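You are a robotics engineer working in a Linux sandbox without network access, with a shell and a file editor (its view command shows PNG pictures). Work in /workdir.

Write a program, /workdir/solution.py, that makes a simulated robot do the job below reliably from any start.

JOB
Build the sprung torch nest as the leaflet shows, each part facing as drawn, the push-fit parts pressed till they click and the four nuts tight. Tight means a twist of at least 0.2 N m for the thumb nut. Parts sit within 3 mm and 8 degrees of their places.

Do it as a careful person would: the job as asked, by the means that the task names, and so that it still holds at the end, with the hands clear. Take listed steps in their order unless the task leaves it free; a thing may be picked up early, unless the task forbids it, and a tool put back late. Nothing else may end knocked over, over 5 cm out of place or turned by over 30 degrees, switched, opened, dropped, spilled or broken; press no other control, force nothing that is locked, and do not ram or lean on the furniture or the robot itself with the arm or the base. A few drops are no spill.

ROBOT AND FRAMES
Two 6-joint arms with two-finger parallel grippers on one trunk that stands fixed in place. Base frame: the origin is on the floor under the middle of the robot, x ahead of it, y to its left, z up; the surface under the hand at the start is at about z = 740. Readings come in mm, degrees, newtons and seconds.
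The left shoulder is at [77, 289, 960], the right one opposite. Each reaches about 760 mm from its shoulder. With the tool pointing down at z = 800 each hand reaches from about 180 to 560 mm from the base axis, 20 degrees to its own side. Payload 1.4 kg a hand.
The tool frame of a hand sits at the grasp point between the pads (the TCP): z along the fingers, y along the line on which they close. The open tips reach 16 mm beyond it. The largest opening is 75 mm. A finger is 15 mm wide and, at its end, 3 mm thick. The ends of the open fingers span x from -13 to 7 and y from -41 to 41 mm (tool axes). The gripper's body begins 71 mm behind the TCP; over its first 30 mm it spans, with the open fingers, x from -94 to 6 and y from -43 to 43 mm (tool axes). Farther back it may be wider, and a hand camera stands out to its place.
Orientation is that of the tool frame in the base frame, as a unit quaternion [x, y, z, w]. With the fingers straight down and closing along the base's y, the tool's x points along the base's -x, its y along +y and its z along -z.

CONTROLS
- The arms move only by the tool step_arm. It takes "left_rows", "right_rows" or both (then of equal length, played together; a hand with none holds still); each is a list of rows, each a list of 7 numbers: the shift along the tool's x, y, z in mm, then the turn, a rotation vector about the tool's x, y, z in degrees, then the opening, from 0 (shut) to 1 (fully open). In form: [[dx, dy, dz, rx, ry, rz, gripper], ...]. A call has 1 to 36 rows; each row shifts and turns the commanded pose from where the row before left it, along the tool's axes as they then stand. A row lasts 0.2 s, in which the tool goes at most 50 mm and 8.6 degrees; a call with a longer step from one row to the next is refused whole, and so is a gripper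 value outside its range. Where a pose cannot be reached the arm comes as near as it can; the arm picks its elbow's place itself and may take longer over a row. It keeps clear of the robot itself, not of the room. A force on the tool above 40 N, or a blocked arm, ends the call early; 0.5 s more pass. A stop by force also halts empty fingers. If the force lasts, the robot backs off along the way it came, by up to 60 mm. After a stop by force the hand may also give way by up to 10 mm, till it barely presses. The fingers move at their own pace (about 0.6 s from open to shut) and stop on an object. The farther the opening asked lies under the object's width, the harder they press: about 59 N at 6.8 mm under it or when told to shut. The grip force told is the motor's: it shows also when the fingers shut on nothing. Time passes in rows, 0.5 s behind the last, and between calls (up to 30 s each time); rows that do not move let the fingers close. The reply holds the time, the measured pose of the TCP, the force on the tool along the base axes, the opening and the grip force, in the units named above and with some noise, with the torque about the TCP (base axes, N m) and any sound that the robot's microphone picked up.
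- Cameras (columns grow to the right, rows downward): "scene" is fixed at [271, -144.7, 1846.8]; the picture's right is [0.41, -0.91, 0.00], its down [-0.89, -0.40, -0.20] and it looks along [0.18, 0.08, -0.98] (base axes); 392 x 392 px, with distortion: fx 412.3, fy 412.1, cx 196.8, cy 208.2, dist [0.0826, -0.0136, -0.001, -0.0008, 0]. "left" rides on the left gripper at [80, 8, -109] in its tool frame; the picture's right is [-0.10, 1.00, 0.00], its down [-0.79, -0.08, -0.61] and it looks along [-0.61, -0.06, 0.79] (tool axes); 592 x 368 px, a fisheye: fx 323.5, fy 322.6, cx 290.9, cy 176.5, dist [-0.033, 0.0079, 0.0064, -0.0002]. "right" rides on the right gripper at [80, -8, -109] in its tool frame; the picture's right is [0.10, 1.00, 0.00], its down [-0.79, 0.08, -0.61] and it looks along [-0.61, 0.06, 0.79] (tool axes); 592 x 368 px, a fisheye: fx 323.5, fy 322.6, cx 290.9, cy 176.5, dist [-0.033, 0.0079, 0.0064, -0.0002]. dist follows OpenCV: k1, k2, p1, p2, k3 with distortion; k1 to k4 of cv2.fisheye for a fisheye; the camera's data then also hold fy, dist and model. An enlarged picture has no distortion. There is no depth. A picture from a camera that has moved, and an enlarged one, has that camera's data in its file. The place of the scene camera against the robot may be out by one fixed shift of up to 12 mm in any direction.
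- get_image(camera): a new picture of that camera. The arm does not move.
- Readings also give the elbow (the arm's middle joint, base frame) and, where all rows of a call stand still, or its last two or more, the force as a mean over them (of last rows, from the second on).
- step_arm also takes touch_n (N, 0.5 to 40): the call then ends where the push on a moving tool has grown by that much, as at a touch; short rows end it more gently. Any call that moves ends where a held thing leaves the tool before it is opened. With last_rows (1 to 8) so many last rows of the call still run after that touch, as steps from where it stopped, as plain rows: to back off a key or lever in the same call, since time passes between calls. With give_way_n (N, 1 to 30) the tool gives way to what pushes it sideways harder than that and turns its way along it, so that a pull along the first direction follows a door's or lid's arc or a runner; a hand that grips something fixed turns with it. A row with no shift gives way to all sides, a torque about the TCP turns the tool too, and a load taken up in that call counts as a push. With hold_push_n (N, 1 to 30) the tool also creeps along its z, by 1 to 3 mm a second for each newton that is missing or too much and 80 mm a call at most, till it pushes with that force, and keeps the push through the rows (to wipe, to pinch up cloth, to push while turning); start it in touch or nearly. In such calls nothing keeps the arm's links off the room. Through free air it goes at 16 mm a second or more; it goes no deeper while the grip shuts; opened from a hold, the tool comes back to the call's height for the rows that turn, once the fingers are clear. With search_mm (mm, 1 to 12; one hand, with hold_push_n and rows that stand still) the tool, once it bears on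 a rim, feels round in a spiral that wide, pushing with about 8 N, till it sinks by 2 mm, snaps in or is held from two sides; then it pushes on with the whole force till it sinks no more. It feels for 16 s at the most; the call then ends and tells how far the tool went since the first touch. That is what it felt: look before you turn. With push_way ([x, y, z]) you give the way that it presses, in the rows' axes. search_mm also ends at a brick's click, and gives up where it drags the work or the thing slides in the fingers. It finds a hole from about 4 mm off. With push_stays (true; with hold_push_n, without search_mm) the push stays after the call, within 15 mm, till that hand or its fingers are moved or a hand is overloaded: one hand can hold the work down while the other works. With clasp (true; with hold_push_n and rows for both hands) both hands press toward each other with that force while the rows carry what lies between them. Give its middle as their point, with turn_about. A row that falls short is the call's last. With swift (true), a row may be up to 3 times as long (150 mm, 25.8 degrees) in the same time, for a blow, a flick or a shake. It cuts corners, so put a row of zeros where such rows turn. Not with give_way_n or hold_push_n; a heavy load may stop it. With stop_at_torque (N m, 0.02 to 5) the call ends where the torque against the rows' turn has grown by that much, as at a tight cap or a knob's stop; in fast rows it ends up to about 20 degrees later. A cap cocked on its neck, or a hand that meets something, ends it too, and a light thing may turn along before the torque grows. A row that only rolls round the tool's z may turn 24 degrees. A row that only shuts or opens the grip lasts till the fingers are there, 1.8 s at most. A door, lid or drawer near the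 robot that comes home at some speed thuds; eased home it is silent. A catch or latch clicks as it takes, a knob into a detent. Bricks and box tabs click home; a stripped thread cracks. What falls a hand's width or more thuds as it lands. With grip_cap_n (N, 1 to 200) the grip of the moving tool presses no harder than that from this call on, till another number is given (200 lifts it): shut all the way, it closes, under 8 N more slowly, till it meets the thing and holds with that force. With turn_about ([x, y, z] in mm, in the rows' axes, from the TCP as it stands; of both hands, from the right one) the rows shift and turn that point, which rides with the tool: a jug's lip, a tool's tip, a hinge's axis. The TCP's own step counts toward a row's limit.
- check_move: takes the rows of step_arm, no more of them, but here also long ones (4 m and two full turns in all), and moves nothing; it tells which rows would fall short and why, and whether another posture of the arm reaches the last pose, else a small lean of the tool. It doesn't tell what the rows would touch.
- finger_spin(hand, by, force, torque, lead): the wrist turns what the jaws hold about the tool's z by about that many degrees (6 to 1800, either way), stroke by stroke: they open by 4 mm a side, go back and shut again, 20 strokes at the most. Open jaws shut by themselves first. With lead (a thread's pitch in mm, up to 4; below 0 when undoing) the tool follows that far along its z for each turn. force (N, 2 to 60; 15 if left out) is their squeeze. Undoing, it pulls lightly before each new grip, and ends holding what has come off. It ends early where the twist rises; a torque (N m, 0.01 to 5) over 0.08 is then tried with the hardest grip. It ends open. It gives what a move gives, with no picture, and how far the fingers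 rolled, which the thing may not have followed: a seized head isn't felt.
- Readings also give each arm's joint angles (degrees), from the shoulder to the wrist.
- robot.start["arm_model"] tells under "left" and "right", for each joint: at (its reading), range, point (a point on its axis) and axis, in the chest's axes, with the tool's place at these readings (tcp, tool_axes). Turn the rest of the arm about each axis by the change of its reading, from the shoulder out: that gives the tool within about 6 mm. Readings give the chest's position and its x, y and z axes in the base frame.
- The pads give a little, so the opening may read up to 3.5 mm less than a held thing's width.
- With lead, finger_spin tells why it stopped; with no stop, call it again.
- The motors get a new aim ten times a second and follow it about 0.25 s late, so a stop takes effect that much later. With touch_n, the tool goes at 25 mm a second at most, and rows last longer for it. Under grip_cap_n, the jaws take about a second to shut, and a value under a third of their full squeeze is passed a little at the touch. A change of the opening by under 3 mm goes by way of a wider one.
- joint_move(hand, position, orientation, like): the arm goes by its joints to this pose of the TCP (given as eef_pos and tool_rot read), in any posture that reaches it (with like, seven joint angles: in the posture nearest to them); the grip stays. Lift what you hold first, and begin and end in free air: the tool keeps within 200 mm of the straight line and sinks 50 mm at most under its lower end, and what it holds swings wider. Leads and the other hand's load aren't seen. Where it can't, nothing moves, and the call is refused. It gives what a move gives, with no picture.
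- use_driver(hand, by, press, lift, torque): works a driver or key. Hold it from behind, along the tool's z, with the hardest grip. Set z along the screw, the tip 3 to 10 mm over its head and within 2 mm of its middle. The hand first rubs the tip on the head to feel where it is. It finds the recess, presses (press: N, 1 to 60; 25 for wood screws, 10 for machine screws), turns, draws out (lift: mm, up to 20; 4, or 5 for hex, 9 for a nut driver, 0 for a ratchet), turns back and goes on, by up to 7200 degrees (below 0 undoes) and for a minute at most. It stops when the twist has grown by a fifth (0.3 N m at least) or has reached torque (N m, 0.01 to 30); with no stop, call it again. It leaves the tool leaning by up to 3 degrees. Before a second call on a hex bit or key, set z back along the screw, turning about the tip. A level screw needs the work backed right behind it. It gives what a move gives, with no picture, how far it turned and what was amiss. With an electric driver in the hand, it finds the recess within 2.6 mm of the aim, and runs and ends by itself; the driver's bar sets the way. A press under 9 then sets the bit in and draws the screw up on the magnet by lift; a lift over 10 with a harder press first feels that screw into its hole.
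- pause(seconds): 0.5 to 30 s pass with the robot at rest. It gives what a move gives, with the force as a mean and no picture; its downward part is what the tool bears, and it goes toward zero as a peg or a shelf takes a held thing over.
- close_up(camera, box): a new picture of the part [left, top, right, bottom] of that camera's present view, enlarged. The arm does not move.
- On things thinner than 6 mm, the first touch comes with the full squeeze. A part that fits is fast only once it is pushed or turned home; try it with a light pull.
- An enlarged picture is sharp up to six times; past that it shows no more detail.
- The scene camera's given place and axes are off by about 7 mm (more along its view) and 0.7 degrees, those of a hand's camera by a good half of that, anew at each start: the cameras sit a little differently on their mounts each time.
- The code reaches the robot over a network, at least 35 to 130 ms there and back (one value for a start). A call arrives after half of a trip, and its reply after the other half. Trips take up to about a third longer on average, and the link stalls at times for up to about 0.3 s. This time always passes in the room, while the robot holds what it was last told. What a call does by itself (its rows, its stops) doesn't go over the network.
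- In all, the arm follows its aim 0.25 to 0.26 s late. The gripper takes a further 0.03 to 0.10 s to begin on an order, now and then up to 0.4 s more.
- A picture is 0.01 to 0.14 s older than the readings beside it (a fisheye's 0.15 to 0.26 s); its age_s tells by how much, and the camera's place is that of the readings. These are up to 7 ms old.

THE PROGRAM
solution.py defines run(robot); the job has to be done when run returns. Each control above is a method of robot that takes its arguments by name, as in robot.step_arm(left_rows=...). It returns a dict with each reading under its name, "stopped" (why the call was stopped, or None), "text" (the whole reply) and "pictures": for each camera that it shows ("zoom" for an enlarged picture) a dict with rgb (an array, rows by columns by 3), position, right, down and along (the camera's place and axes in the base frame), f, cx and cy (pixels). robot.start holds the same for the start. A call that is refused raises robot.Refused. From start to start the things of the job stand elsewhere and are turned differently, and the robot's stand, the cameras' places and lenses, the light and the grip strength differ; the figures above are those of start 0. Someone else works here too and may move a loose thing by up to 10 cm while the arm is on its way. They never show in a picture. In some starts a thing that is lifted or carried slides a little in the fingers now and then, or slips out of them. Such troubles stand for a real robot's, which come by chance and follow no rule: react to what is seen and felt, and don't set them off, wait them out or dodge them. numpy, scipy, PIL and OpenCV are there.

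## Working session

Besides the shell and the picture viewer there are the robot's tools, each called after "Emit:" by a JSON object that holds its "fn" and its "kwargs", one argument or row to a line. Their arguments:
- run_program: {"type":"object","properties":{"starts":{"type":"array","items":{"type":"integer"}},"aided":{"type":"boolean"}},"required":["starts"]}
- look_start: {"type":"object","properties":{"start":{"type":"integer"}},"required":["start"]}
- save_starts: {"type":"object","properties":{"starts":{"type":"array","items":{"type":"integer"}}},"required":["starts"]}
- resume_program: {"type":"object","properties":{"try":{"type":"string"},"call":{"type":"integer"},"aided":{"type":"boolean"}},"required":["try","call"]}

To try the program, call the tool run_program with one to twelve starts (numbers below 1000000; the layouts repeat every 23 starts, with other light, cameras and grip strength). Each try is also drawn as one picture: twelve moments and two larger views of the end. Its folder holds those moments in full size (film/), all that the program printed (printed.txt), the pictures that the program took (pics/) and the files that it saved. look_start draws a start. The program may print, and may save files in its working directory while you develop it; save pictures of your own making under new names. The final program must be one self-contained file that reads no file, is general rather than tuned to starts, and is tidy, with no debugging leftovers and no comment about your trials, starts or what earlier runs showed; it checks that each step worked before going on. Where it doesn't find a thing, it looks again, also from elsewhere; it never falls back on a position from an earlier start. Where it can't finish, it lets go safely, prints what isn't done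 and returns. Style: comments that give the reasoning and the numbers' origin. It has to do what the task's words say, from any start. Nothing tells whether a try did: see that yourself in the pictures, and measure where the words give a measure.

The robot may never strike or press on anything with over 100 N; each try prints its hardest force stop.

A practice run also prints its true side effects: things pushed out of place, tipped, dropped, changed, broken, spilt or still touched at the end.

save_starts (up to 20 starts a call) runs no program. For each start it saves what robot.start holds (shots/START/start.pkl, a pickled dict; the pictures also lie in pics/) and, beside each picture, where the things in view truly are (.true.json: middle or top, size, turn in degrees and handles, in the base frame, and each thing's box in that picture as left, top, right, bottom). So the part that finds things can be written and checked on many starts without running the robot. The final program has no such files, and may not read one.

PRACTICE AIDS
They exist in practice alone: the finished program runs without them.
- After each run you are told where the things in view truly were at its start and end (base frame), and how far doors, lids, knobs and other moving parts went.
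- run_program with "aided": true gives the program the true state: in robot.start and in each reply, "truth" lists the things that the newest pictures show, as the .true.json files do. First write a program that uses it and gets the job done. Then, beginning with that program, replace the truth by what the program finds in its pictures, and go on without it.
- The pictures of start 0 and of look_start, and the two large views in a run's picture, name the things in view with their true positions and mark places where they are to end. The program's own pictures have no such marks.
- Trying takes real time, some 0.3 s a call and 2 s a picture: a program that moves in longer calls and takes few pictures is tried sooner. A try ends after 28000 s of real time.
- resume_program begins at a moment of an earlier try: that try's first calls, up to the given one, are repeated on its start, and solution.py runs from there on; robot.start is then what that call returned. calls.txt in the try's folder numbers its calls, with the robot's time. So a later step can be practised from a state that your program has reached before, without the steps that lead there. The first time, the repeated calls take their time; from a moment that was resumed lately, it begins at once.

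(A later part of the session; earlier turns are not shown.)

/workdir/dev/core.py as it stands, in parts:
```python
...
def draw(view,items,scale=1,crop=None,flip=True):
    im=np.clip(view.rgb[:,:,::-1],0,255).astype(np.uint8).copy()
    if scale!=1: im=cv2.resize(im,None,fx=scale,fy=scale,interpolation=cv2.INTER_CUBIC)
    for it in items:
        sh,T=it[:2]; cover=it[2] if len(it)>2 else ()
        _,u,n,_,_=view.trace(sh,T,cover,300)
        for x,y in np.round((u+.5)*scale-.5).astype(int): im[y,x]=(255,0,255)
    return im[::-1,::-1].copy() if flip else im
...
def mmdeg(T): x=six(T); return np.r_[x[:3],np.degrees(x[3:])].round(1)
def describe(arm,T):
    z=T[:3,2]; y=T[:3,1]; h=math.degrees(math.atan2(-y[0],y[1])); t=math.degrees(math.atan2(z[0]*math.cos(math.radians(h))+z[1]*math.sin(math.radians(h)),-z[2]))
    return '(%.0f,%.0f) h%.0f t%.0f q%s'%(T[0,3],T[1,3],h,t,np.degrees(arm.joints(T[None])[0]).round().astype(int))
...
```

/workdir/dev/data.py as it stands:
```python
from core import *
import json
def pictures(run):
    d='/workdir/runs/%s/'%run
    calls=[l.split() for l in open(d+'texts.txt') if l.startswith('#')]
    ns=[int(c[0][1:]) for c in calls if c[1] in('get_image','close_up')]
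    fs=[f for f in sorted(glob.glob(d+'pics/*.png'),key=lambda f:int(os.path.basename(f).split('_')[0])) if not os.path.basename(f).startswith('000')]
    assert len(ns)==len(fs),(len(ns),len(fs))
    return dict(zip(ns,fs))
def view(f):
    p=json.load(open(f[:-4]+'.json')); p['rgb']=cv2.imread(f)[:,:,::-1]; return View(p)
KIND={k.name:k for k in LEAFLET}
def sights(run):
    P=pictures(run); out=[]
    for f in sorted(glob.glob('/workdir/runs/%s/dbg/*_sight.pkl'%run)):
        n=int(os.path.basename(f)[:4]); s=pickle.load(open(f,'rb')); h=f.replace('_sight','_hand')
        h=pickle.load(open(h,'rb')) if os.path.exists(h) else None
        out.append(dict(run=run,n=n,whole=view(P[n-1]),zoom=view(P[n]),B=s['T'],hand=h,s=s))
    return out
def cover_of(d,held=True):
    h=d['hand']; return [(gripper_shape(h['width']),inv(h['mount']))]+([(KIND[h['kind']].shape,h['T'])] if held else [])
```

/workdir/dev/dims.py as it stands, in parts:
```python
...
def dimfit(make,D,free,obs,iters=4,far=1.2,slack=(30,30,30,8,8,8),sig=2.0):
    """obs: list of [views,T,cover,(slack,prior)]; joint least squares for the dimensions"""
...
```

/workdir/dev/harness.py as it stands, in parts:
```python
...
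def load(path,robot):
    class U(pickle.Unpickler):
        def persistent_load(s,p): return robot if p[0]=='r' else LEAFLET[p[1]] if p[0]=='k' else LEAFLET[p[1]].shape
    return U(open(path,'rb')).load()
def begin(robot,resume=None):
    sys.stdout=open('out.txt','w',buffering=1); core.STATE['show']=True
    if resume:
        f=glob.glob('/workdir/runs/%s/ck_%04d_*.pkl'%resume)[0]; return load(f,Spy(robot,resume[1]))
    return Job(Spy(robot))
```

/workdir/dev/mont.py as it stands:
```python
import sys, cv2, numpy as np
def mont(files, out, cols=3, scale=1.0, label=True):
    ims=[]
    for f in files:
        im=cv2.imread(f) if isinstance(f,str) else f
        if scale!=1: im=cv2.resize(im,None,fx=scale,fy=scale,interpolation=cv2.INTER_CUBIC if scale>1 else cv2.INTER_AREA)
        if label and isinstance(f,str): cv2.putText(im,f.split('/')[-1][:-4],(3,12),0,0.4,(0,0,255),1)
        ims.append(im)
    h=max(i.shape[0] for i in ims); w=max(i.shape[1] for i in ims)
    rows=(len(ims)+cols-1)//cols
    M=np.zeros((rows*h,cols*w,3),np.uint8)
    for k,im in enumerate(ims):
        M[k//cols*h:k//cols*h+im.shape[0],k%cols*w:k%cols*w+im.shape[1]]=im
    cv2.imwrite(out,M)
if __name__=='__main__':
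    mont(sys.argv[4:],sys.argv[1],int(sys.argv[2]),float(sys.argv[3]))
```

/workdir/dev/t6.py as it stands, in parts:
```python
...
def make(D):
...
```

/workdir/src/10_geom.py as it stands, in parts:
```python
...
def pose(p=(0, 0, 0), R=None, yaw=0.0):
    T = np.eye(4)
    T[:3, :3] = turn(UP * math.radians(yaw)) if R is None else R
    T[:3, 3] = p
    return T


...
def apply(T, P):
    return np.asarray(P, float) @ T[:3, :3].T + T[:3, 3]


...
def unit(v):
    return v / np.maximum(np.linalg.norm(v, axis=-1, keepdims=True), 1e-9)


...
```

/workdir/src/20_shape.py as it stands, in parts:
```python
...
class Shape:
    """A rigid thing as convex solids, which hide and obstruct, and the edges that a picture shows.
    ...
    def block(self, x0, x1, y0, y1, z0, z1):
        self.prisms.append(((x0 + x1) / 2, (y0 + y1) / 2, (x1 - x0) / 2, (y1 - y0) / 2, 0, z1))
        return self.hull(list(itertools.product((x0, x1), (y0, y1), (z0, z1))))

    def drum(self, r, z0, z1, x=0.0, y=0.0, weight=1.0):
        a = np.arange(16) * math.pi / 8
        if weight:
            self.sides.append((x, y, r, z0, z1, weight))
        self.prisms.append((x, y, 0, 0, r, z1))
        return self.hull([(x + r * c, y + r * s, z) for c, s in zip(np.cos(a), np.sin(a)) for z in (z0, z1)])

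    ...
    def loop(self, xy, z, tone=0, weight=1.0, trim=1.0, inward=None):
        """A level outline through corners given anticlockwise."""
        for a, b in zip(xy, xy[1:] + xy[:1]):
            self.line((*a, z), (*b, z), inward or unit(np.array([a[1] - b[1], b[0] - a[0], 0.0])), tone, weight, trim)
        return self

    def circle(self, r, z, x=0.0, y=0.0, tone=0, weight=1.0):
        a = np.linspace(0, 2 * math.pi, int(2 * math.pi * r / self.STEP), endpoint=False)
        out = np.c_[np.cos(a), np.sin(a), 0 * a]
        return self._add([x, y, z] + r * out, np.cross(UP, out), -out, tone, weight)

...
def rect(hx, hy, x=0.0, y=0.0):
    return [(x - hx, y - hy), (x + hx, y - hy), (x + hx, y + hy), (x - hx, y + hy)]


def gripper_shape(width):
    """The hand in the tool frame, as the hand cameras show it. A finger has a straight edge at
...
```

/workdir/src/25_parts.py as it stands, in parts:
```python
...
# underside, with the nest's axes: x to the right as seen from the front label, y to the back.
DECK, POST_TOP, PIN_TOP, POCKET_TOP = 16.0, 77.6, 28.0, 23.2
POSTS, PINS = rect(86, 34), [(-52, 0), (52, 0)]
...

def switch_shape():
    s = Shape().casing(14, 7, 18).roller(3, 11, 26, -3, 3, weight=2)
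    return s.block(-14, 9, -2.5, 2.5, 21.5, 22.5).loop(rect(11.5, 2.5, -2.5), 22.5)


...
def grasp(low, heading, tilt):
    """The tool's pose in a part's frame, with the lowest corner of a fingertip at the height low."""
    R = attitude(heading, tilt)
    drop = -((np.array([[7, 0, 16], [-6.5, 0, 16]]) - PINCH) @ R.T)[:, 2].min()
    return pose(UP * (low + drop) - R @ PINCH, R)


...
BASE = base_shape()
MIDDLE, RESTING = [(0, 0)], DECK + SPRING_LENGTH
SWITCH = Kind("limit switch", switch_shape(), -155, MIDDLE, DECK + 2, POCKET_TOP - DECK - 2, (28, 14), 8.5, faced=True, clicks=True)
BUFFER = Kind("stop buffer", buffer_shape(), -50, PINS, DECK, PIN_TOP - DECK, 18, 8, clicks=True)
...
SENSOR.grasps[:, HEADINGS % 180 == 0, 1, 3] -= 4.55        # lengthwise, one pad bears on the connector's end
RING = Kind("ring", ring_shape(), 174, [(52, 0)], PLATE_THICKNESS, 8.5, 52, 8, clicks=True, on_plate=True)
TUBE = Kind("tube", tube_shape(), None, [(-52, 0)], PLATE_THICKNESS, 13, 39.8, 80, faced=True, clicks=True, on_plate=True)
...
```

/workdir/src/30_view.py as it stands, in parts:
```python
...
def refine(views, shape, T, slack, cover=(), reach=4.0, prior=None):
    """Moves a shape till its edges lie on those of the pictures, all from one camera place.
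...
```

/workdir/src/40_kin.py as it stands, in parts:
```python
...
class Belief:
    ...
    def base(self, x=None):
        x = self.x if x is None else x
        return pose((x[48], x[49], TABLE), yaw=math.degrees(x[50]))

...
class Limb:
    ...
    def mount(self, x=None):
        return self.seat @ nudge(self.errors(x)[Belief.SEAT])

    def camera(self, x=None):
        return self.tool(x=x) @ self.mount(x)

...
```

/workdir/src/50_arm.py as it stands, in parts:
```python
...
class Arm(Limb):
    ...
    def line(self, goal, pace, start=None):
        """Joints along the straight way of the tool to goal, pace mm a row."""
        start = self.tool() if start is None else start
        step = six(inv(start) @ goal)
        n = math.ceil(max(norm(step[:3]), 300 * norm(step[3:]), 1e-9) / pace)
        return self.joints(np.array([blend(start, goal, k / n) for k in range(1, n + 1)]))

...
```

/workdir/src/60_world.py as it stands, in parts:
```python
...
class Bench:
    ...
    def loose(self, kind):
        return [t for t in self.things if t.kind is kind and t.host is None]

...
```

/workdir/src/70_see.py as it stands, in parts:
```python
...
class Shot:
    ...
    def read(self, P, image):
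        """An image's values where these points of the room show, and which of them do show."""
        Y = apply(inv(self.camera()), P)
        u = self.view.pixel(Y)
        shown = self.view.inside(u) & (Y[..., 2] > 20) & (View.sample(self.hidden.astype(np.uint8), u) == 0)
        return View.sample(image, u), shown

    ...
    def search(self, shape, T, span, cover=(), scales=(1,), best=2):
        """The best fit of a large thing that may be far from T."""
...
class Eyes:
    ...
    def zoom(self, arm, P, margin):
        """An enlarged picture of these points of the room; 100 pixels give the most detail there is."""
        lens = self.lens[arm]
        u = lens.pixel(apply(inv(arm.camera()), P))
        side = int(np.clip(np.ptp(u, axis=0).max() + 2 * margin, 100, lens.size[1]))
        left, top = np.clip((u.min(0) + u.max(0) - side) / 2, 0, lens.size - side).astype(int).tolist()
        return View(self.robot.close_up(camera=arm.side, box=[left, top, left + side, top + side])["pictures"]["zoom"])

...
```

View /workdir/v/a.png

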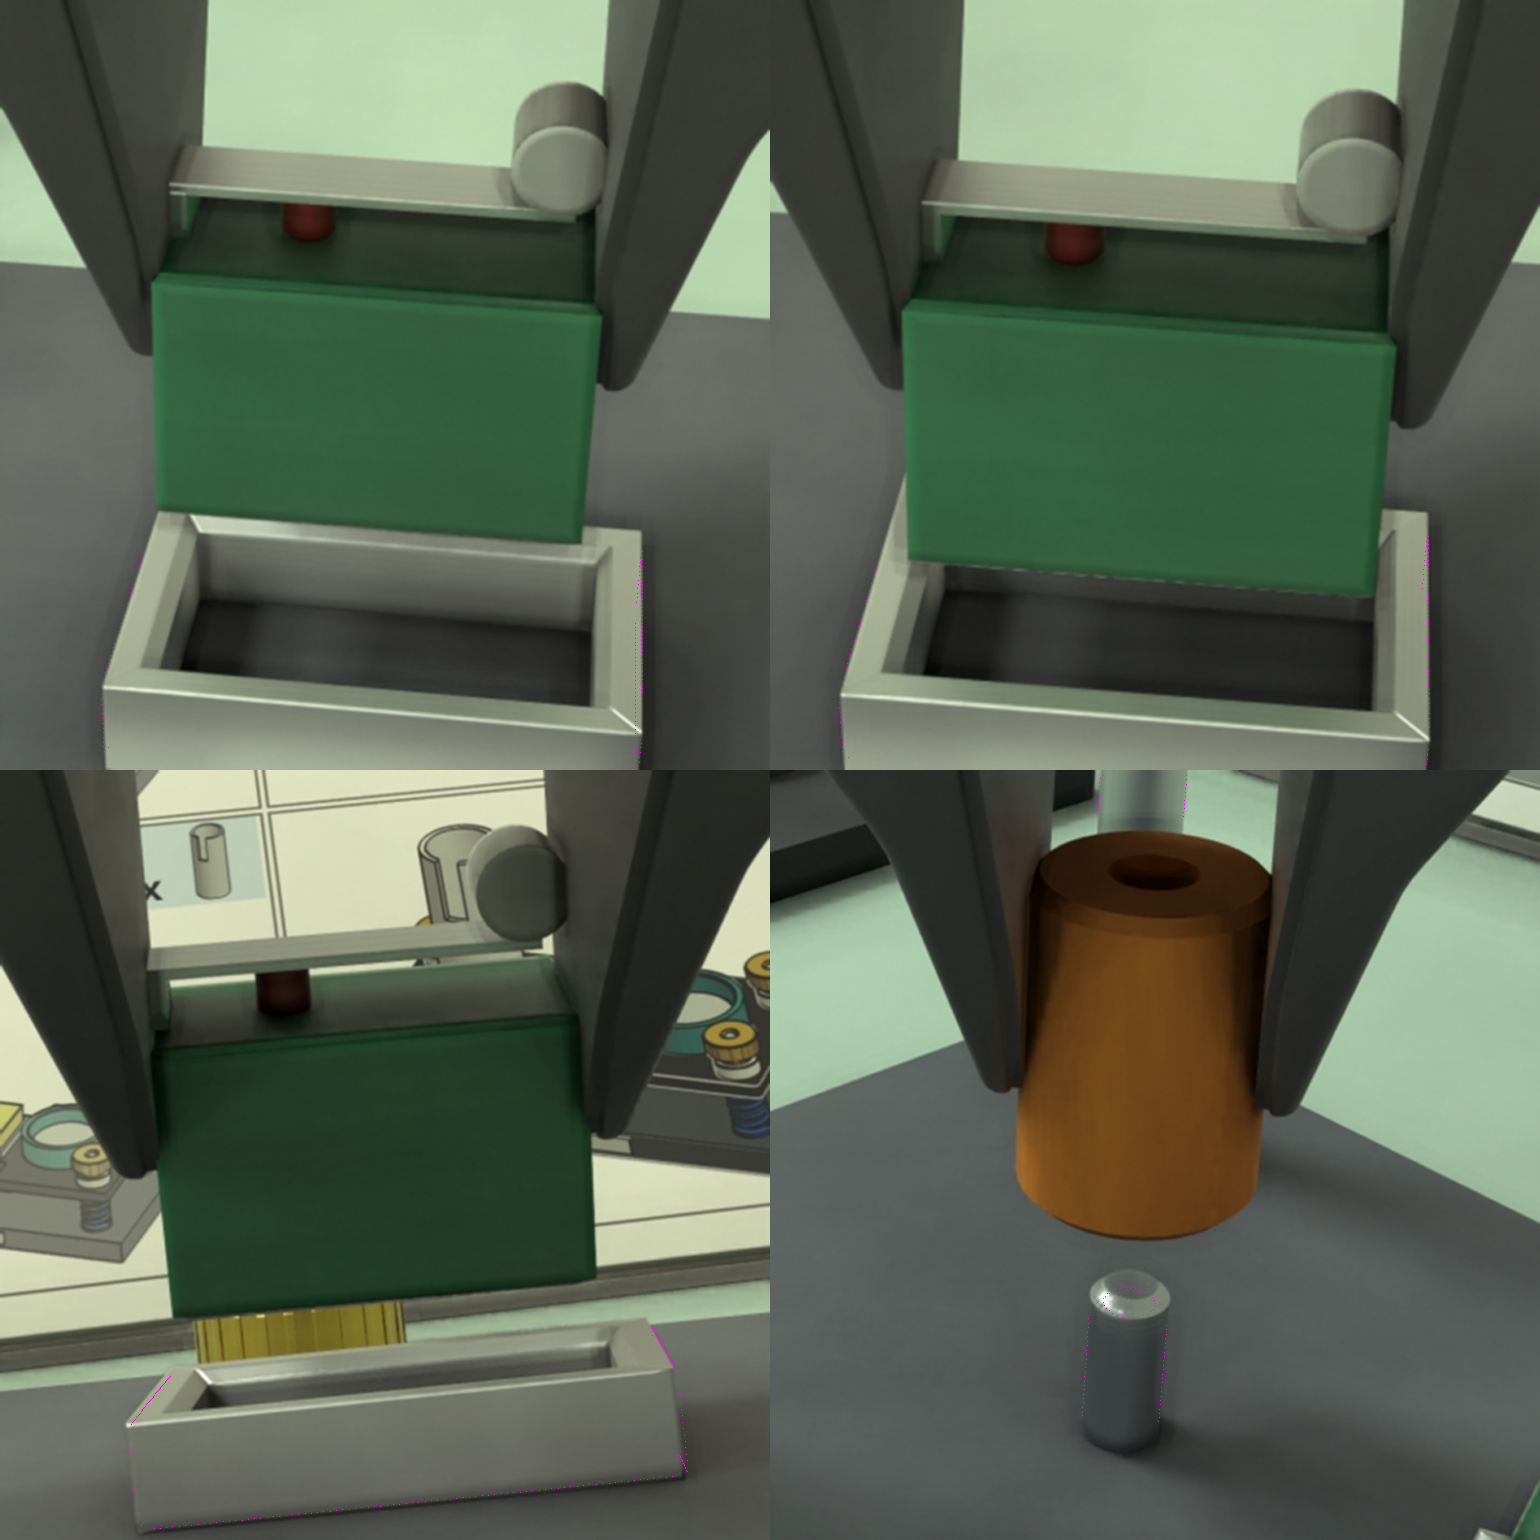

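```bash
cd /workdir; cat > solution.py <<'E'
import sys; sys.path.insert(0,'/workdir/dev')
from harness import *
def run(robot):
    job=begin(robot,('018_start1',21))
    try:
        b=job.belief; out=[]
        plate=job.bench.loose(PLATE)[0]
        for arm,name,W,shape,views,spots in ((job.arms[1],'base',b.base(),BASE,[((0,0,30),90,45),((0,0,45),120,20),((30,-20,75),70,10)],
                 [(0,0,20),(-52,0,24),(52,0,24),(-86,-34,20),(86,-34,70),(86,34,70),(-105,-50,8),(-105,50,14),(105,50,14),(24,-52,8)]),
                (job.arms[0],'plate',plate.T,PLATE.shape,[((0,0,25),None,45),((0,-10,50),None,35)],
                 [(0,0,12),(0,22,10),(0,-22,10),(-52,0,16),(52,0,14),(-90,-38,8),(90,38,8),(90,-38,8),(-90,38,8)])):
            for p,h,t in views:
                goal=W@pose(p)@grasp(10,h,t) if h else pose(apply(W,p))@grasp(10,-15,t)
                print(describe(arm,goal)); job.go(arm,goal,60,wait=3)
                shot=job.eyes.shot(arm); fit=shot.search(shape,W,25); Wn=shot.camera()@fit.T; print(fit.share)
                zs=[job.eyes.zoom(arm,apply(Wn,[s]),50 if name=='base' else 62) for s in spots if shot.read(apply(Wn,[s]),shot.view.rgb)[1][0]]
                out.append((name,shot.view,zs,fit.T,arm.width,arm.mount()))
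        pickle.dump(out,open('views.pkl','wb'))
    except Exception: traceback.print_exc(file=sys.stdout)
E
```

```text
(no output)
```

Emit:
{"fn": "resume_program", "kwargs": {
  "try": "018_start1",
  "call": 21
}}

```text
start 1: the program ran to its end; ended at 57 s after 53 calls; force stops 0; side effects: none; picture: runs/022_start1/film.png
truly, at the start (base frame, mm): nest base middle [544.0, -113.0, 779.0], turned -91.0 degrees; die spring middle [379.0, 61.0, 755.0], turned -97.0 degrees; die spring middle [646.0, -22.0, 755.0], turned -93.0 degrees; die spring middle [551.0, 169.0, 755.0], turned -172.0 degrees; die spring middle [402.0, -20.0, 755.0], turned 103.0 degrees; nest plate middle [659.0, 138.0, 751.0], turned -91.0 degrees; guide bush middle [391.0, -169.0, 748.0], turned 155.0 degrees; guide bush middle [447.0, -108.0, 748.0], turned -63.0 degrees; guide bush middle [401.0, -347.0, 748.0], turned 88.0 degrees; guide bush middle [447.0, -319.0, 748.0], turned -106.0 degrees; limit switch middle [457.0, 220.0, 755.0], turned 74.0 degrees; stop buffer middle [448.0, 123.0, 753.0], turned 162.0 degrees; stop buffer middle [455.0, 31.0, 753.0], turned 102.0 degrees; thumb nut middle [652.0, -421.0, 747.0], turned 158.0 degrees; thumb nut middle [291.0, -274.0, 747.0], turned -134.0 degrees; thumb nut middle [459.0, -259.0, 747.0], turned 179.0 degrees
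truly, at the end (base frame, mm): nest base middle [544.0, -113.0, 779.0], turned -91.0 degrees; die spring middle [379.0, 61.0, 755.0], turned -97.0 degrees; die spring middle [646.0, -22.0, 755.0], turned -93.0 degrees; die spring middle [551.0, 169.0, 755.0], turned -172.0 degrees; die spring middle [402.0, -20.0, 755.0], turned 103.0 degrees; nest plate middle [659.0, 138.0, 751.0], turned -91.0 degrees; guide bush middle [391.0, -169.0, 748.0], turned 155.0 degrees; guide bush middle [447.0, -108.0, 748.0], turned -63.0 degrees; guide bush middle [401.0, -347.0, 748.0], turned 88.0 degrees; guide bush middle [447.0, -319.0, 748.0], turned -106.0 degrees; limit switch middle [457.0, 220.0, 755.0], turned 74.0 degrees; stop buffer middle [448.0, 123.0, 753.0], turned 162.0 degrees; stop buffer middle [455.0, 31.0, 753.0], turned 102.0 degrees; thumb nut middle [652.0, -421.0, 747.0], turned 158.0 degrees; thumb nut middle [291.0, -274.0, 747.0], turned -134.0 degrees; thumb nut middle [459.0, -259.0, 747.0], turned 179.0 degrees
```

```bash
cd /workdir/dev; cat ../runs/022_start1/out.txt; cat > t8.py <<'E'
from core import *
V=pickle.load(open('../runs/022_start1/views.pkl','rb'))
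print([len(v[2]) for v in V])
mont([draw(z,[]) for z in V[0][2][3:9]+V[1][2][3:9]],'../v/a.png',4,0.65)
mont([draw(z,[]) for z in V[3][2][:6]+V[4][2][:6]],'../v/b.png',4,0.65)
E
python3 t8.py
```

```text
(534,-111) h-0 t45 q[25 42 87 11 18 20]
0.7879761162554829
(539,-113) h30 t20 q[20 56 47 60 -3 -8]
0.8457299580487987
(521,-141) h-20 t10 q[17 60 33 82  6 38]
0.8229627489637775
(646,142) h-15 t45 q[-15  55  63  14   1   0]
0.5641688377665264
(638,142) h-15 t35 q[-15  58  46  38   1   0]
0.6642846496321465
[10, 7, 8, 9, 8]
```

View /workdir/v/a.png

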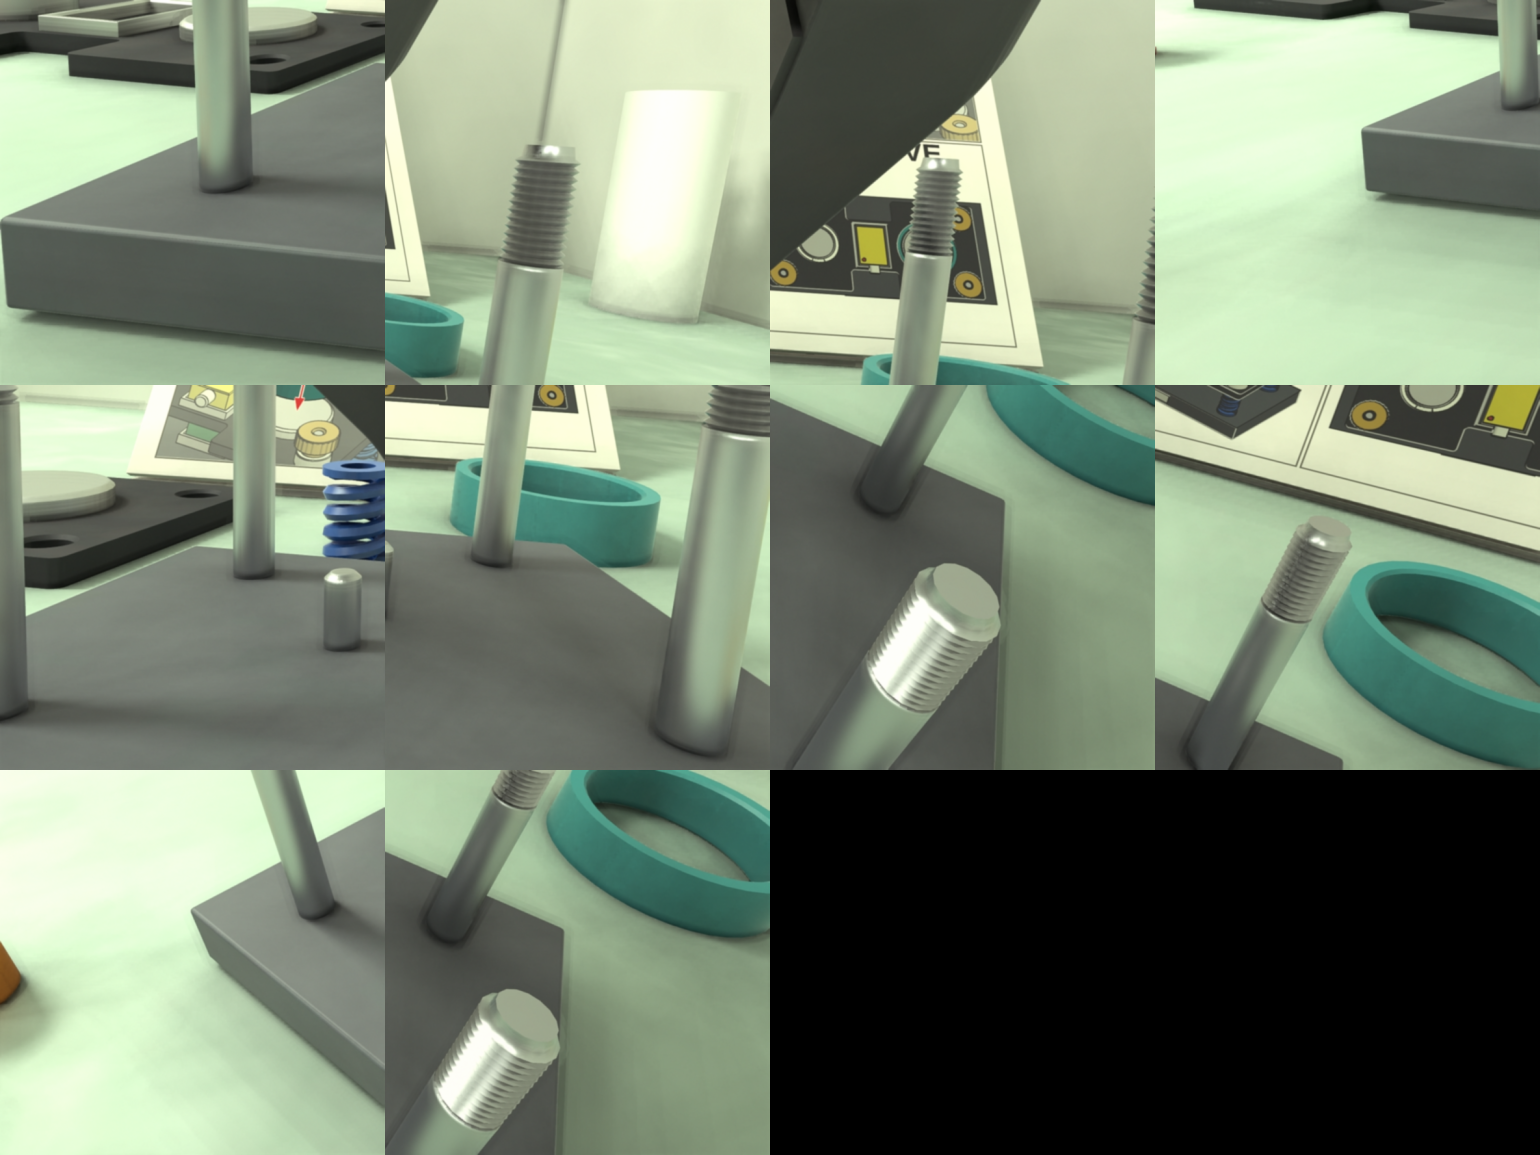

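View /workdir/v/b.png

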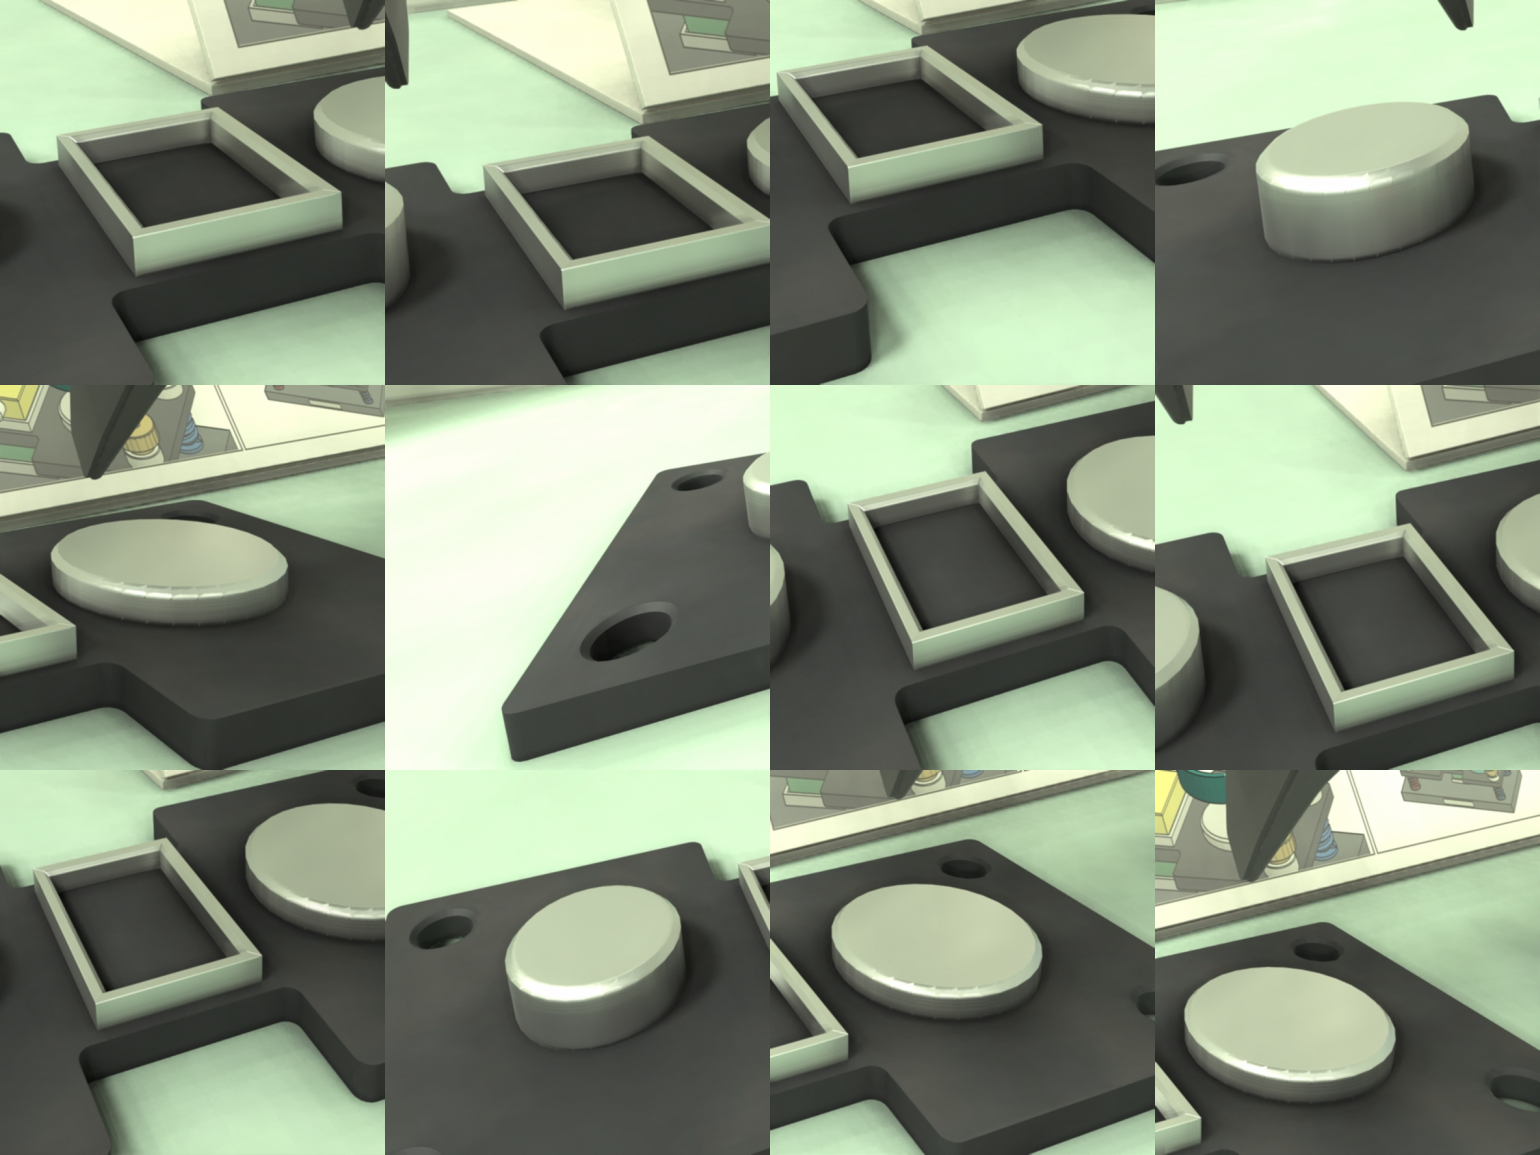

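```bash
cd /workdir/dev; cat > t9.py <<'E'
from data import *
from dims import dimfit
def base(D):
    deck=D['deck']
    s = Shape().block(-109.7, 109.7, -51.7, 51.7, 2.3, 17.7).loop(rect(D['hx'], D['hy']), D['rim'], trim=3)
    s.loop(rect(D['hx'], D['hy']), D['foot'], tone=-1, inward=(0, 0, 1), trim=3, weight=0.5)
    for x, y in rect(D['hx'], D['hy']):
        s.line((x, y, 2), (x, y, 18), trim=2, weight=0.5)
    for x, y in rect(D['px'],D['py']):
        s.drum(D['pr'], 18, 60, x, y).drum(D['tr'],60,75.5,x,y,0.3).circle(D['tip'], D['top'], x, y, weight=3).circle(3.9,D['thread'],x,y,weight=2).circle(4,deck,x,y)
    for x, y in [(-D['pinx'],0),(D['pinx'],0)]:
        s.drum(D['pinr'], 18, 28.5, x, y).circle(D['pint'], D['pintop'], x, y).circle(3,deck,x,y)
    s.block(-17.2, 17.2, -10.2, 10.2, 18, 24.5).loop(rect(D['kx'], D['ky']), D['ktop'], weight=2)
    s.loop(rect(D['kx'],D['ky']),deck,inward=(0,0,1),tone=1)
    for x,y in rect(D['kx'],D['ky']): s.line((x,y,18),(x,y,25))
    a,lo,hi=D['lx'],D['llo'],D['lhi']
    s.line((-a,-52.2,lo),(a,-52.2,lo),(0,0,1),1).line((-a,-52.2,hi),(a,-52.2,hi),(0,0,-1),1).line((-a,-52.2,lo),(-a,-52.2,hi),(1,0,0),1,3).line((a,-52.2,lo),(a,-52.2,hi),(-1,0,0),1,3)
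    return s
def plate(D):
    t=D['t']
    s = Shape().block(-100, -22, -48, 48, 0, 7.8).block(22, 100, -48, 48, 0, 7.8).block(-22, 22, -26, 26, 0, 7.8)
    half = [(-D['hx'], -D['hy']), (-D['nx'], -D['hy']), (-D['nx'], -D['ny']), (D['nx'], -D['ny']), (D['nx'], -D['hy']), (D['hx'], -D['hy'])]
    rim = half + [(-x, -y) for x, y in half]
    s.loop(rim, t, trim=3).loop(rim, D['foot'], trim=3, weight=0.5)
    for x, y in rect(D['px'],D['py']):
        s.circle(D['hole'], t-1, x, y)
    for x, r, top,rt in ((-D['bx'], D['r1'], D['t1'],D['q1']), (D['bx'], D['r2'], D['t2'],D['q2'])):
        s.drum(r, 8, round(top-1.6,1), x).circle(rt, top, x, tone=1).circle(r,t,x,tone=1)
    s.block(-16.4, 16.4, -23, 23, 8, 13.8).loop(rect(D['kx'],D['ky']), D['ktop'], tone=1, weight=2).loop(rect(D['kx'],D['ky']), t, tone=1,inward=(0,0,1))
    for x,y in rect(D['kx'],D['ky']): s.line((x,y,8),(x,y,14))
    return s
V=pickle.load(open('../runs/022_start1/views.pkl','rb'))
if __name__=='__main__':
  if sys.argv[1]=='base':
    D=dict(hx=109.7,hy=51.7,rim=17.7,deck=18,foot=2.3,px=86,py=34,pr=4,tr=3.7,tip=2.9,top=78,thread=59.5,pinx=52,pinr=3,pint=2,pintop=30,kx=17.3,ky=10.3,ktop=25,lx=26.2,llo=5,lhi=15); make=base; fixed=('top','px')
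    VV=V[:3]; shift=pose((0,0,-1.5))
  else:
    D=dict(t=8,hx=100,hy=48,nx=22,ny=26,foot=.1,px=86,py=34,hole=6,bx=52,r1=16.6,t1=21,q1=15.1,r2=22.2,t2=16.5,q2=20.7,kx=16.5,ky=23.2,ktop=14); make=plate; fixed=('t','hx'); VV=V[3:]; shift=pose()
  obs=[]
  for name,w,zs,T,width,M in VV:
    cov=[(gripper_shape(width),inv(M))]; f=refine([w],make(D),T@shift,[6,6,4,1.5,1.5,1.5],cov,6); print(f.share); obs.append([[w]+zs,f.T,cov])
  free=[k for k in D if k not in fixed]
  D=dimfit(make,D,free,obs,2,2.0); D=dimfit(make,D,free,obs,3,0.8)
  sh=make(D); mont([draw(z,[(sh,o[1],o[2])]) for o,ks in zip(obs,([1,2,4,5],[1,2,5,6]) if make is base else ([1,4,5,6],[1,4,5,6])) for z in [o[0][k] for k in ks]][:6],'../v/%s.png'%sys.argv[1],3,0.9)
E
(python3 t9.py base > /tmp/a.txt &  python3 t9.py plate > /tmp/b.txt; wait); cat /tmp/a.txt /tmp/b.txt
```

```text
0.7625856001421601
0.7884074054181428
0.7957426504474193
share 0.79 hx=109.71(0.01) hy=51.74(0.01) rim=17.39(0.01) deck=17.75(0.02) foot=1.86(0.04) py=33.98(0.01) pr=3.99(0.00) tr=3.79(0.02) tip=2.96(0.01) thread=59.56(0.02) pinx=52.01(0.01) pinr=2.98(0.01) pint=2.14(0.03) pintop=29.76(0.04) kx=17.26(0.01) ky=10.31(0.01) ktop=24.67(0.01) lx=26.02(0.37) llo=4.57(0.02) lhi=14.69(0.02)
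share 0.80 hx=109.71(0.01) hy=51.72(0.01) rim=17.30(0.01) deck=17.72(0.01) foot=1.67(0.02) py=33.98(0.01) pr=3.99(0.00) tr=3.89(0.01) tip=2.96(0.01) thread=59.48(0.01) pinx=52.01(0.01) pinr=2.98(0.01) pint=2.23(0.02) pintop=29.73(0.03) kx=17.26(0.01) ky=10.32(0.01) ktop=24.62(0.01) lx=25.83(0.26) llo=4.49(0.02) lhi=14.59(0.02)
0.6152922458082114
0.6177058882156716
share 0.70 hy=47.97(0.02) nx=22.01(0.01) ny=25.92(0.02) foot=0.03(0.01) px=86.00(2.00) py=34.01(2.00) hole=6.01(2.00) bx=52.02(0.02) r1=16.63(0.02) t1=21.01(0.02) q1=15.79(0.02) r2=22.39(0.02) t2=15.10(0.05) q2=21.64(0.06) kx=16.79(0.01) ky=23.27(0.03) ktop=13.92(0.01)
share 0.75 hy=47.96(0.02) nx=22.01(0.01) ny=25.93(0.02) foot=0.03(0.01) px=86.01(2.00) py=34.02(2.00) hole=6.01(2.00) bx=52.03(0.01) r1=16.64(0.02) t1=21.02(0.02) q1=15.82(0.02) r2=22.45(0.02) t2=15.05(0.01) q2=21.70(0.02) kx=16.79(0.01) ky=23.35(0.02) ktop=13.95(0.01)
```

```bash
cd /workdir; python3 - <<'E'
s=open('src/25_parts.py').read()
i=s.index('DECK, POST_TOP'); j=s.index('def switch_shape')
s=s[:i]+'''DECK, POST_TOP, PIN_TOP, POCKET_TOP = 17.7, 78.0, 29.7, 24.65
POSTS, PINS = rect(86, 34), [(-52, 0), (52, 0)]
SPRING_LENGTH, PLATE_THICKNESS = 30.0, 8.0


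def socket(s, hx, hy, floor, top):
    """Adds a bright oblong wall that stands on a dark floor."""
    s.block(-hx, hx, -hy, hy, floor, top).loop(rect(hx, hy), top, weight=1.5)
    for x, y in rect(hx, hy):
        s.line((x, y, floor), (x, y, top))
    return s.loop(rect(hx, hy), floor, tone=1, inward=(0, 0, 1))


def base_shape():
    outline = rect(109.7, 51.7)             # 220 by 104 with rounded edges, on feet
    s = Shape().block(-109.7, 109.7, -51.7, 51.7, 1.7, DECK - 0.4).loop(outline, DECK - 0.4, trim=3)
    s.loop(outline, 1.7, tone=-1, inward=(0, 0, 1), trim=3, weight=0.5)
    for x, y in outline:
        s.line((x, y, 1.7), (x, y, DECK), trim=2, weight=0.5)
    for x, y in POSTS:                      # the thread begins at 59.5
        s.drum(4, DECK, 60, x, y).drum(3.85, 60, POST_TOP - 2.5, x, y, weight=0.5).circle(2.96, POST_TOP, x, y, weight=3)
        s.circle(4, DECK, x, y).circle(3.9, 59.5, x, y, weight=2)
    for x, y in PINS:
        s.drum(3, DECK, PIN_TOP - 1.2, x, y).circle(2.2, PIN_TOP, x, y).circle(3, DECK, x, y)
    return socket(s, 17.27, 10.32, DECK, POCKET_TOP)


def plate_shape():
    t = PLATE_THICKNESS
    s = Shape().block(-100, -22, -48, 48, 0, t).block(22, 100, -48, 48, 0, t).block(-22, 22, -26, 26, 0, t)
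    half = [(-100, -48), (-22, -48), (-22, -26), (22, -26), (22, -48), (100, -48)]
    rim = half + [(-x, -y) for x, y in half]
    s.loop(rim, t, trim=3, weight=0.7).loop(rim, 0, trim=3, weight=0.5)
    for x, y in POSTS:
        s.circle(6.3, t, x, y, weight=0.5)
    for x, r, top in ((-52, 16.64, 21), (52, 22.45, 15.05)):
        s.drum(r, t, top - 1.6, x).circle(r - 0.8, top, x, tone=1).circle(r, t, x, tone=1)
    return socket(s, 16.8, 23.35, t, 13.95)


'''+s[j:]
s=s.replace("MIDDLE, DECK + 2, POCKET_TOP - DECK - 2, (28, 14), 8.5,","MIDDLE, DECK, POCKET_TOP - DECK, (28, 14), 9.5,").replace("PLATE_THICKNESS, 8.5, 52, 8,","PLATE_THICKNESS, 7, 52, 8,")
open('src/25_parts.py','w').write(s)
E
cd dev; cat > t5.py <<'E'
from data import *
for run,ns in (('021_start1',(59,68,86,95)),('021_start11',(54,60,84,111,126,141))):
  for d in sights(run):
    if d['n'] not in ns: continue
    cov=cover_of(d); k=KIND[d['hand']['kind']]
    f=refine([d['whole']],BASE,d['B']@pose((0,0,-1.3)),[6,6,4,1.5,1.5,1.5],cov,10)
    g=refine([d['whole'],d['zoom']],BASE,f.T,[6,6,4,1.5,1.5,1.5],cov,1.2)
    h=refine([d['zoom']],k.shape,d['hand']['T'],[30,30,30,30,30,3 if k is SWITCH else .1],cov[:1],2)
    ray=unit(inv(g.T)[:3,:3]@h.T[:3,3])
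    print(run,d['n'],round(f.share,2),round(g.share,2),mmdeg(inv(f.T)@g.T),'part',round(h.share,2),mmdeg(inv(g.T)@h.T),'ray',ray)
    if d['n'] in (59,84): cv2.imwrite('../v/c%d.png'%d['n'],draw(d['zoom'],[(k.shape,h.T,cov[:1]),(BASE,g.T,cov)],1.6))
mont(['../v/c59.png','../v/c84.png'],'../v/a.png',2)
E
python3 t5.py
```

```text
021_start1 59 0.82 0.73 [-0.2  0.2  0.3  0.1 -0.2 -0.3] part 0.69 [-0.6  2.5 26.3  1.9  0.2  0.9] ray [-0.08  0.8  -0.6 ]
021_start1 68 0.81 0.76 [-0.2  0.2  0.2  0.  -0.2 -0.2] part 0.69 [-1.1  2.3 26.8 -0.4  0.6  0.5] ray [-0.07  0.77 -0.63]
021_start1 86 0.81 0.76 [-0.2  0.3  0.2  0.1 -0.2 -0.2] part 0.68 [ 0.   1.4 26.7 -1.   0.1  0.2] ray [-0.07  0.77 -0.64]
021_start1 95 0.8 0.77 [-0.3  0.2  0.2  0.  -0.1 -0.2] part 0.7 [-0.2  2.1 26.7 -0.5  0.1  0.3] ray [-0.07  0.77 -0.63]
021_start11 54 0.62 0.65 [-0.2  0.1  0.1  0.  -0.  -0.2] part 0.66 [ 0.4 -2.5 20.9 -2.1  1.2 -1.7] ray [-0.05  0.99 -0.16]
021_start11 60 0.66 0.62 [ 0.   0.1  0.4 -0.1 -0.2 -0.1] part 0.63 [ 0.4 -2.1 20.9  0.2  0.6  0.2] ray [-0.08  0.99 -0.12]
021_start11 84 0.74 0.7 [-0.2  0.2 -0.1  0.2  0.3  0.2] part 0.93 [-53.1   1.3  30.   -0.4  -0.9  90. ] ray [-0.57  0.63 -0.52]
021_start11 111 0.74 0.7 [-0.3  0.1 -0.1  0.2  0.2  0.1] part 0.95 [-53.4   2.1  30.8  -0.4  -0.1  89.9] ray [-0.58  0.63 -0.52]
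021_start11 126 0.74 0.71 [-0.3  0.2 -0.1  0.2  0.3  0.2] part 0.95 [-54.    2.4  30.9  -0.2  -0.1  90.2] ray [-0.58  0.63 -0.52]
021_start11 141 0.75 0.72 [-0.3  0.1 -0.   0.2  0.2  0. ] part 0.95 [-53.7   2.3  30.7  -0.1  -0.   90.3] ray [-0.58  0.63 -0.52]
```

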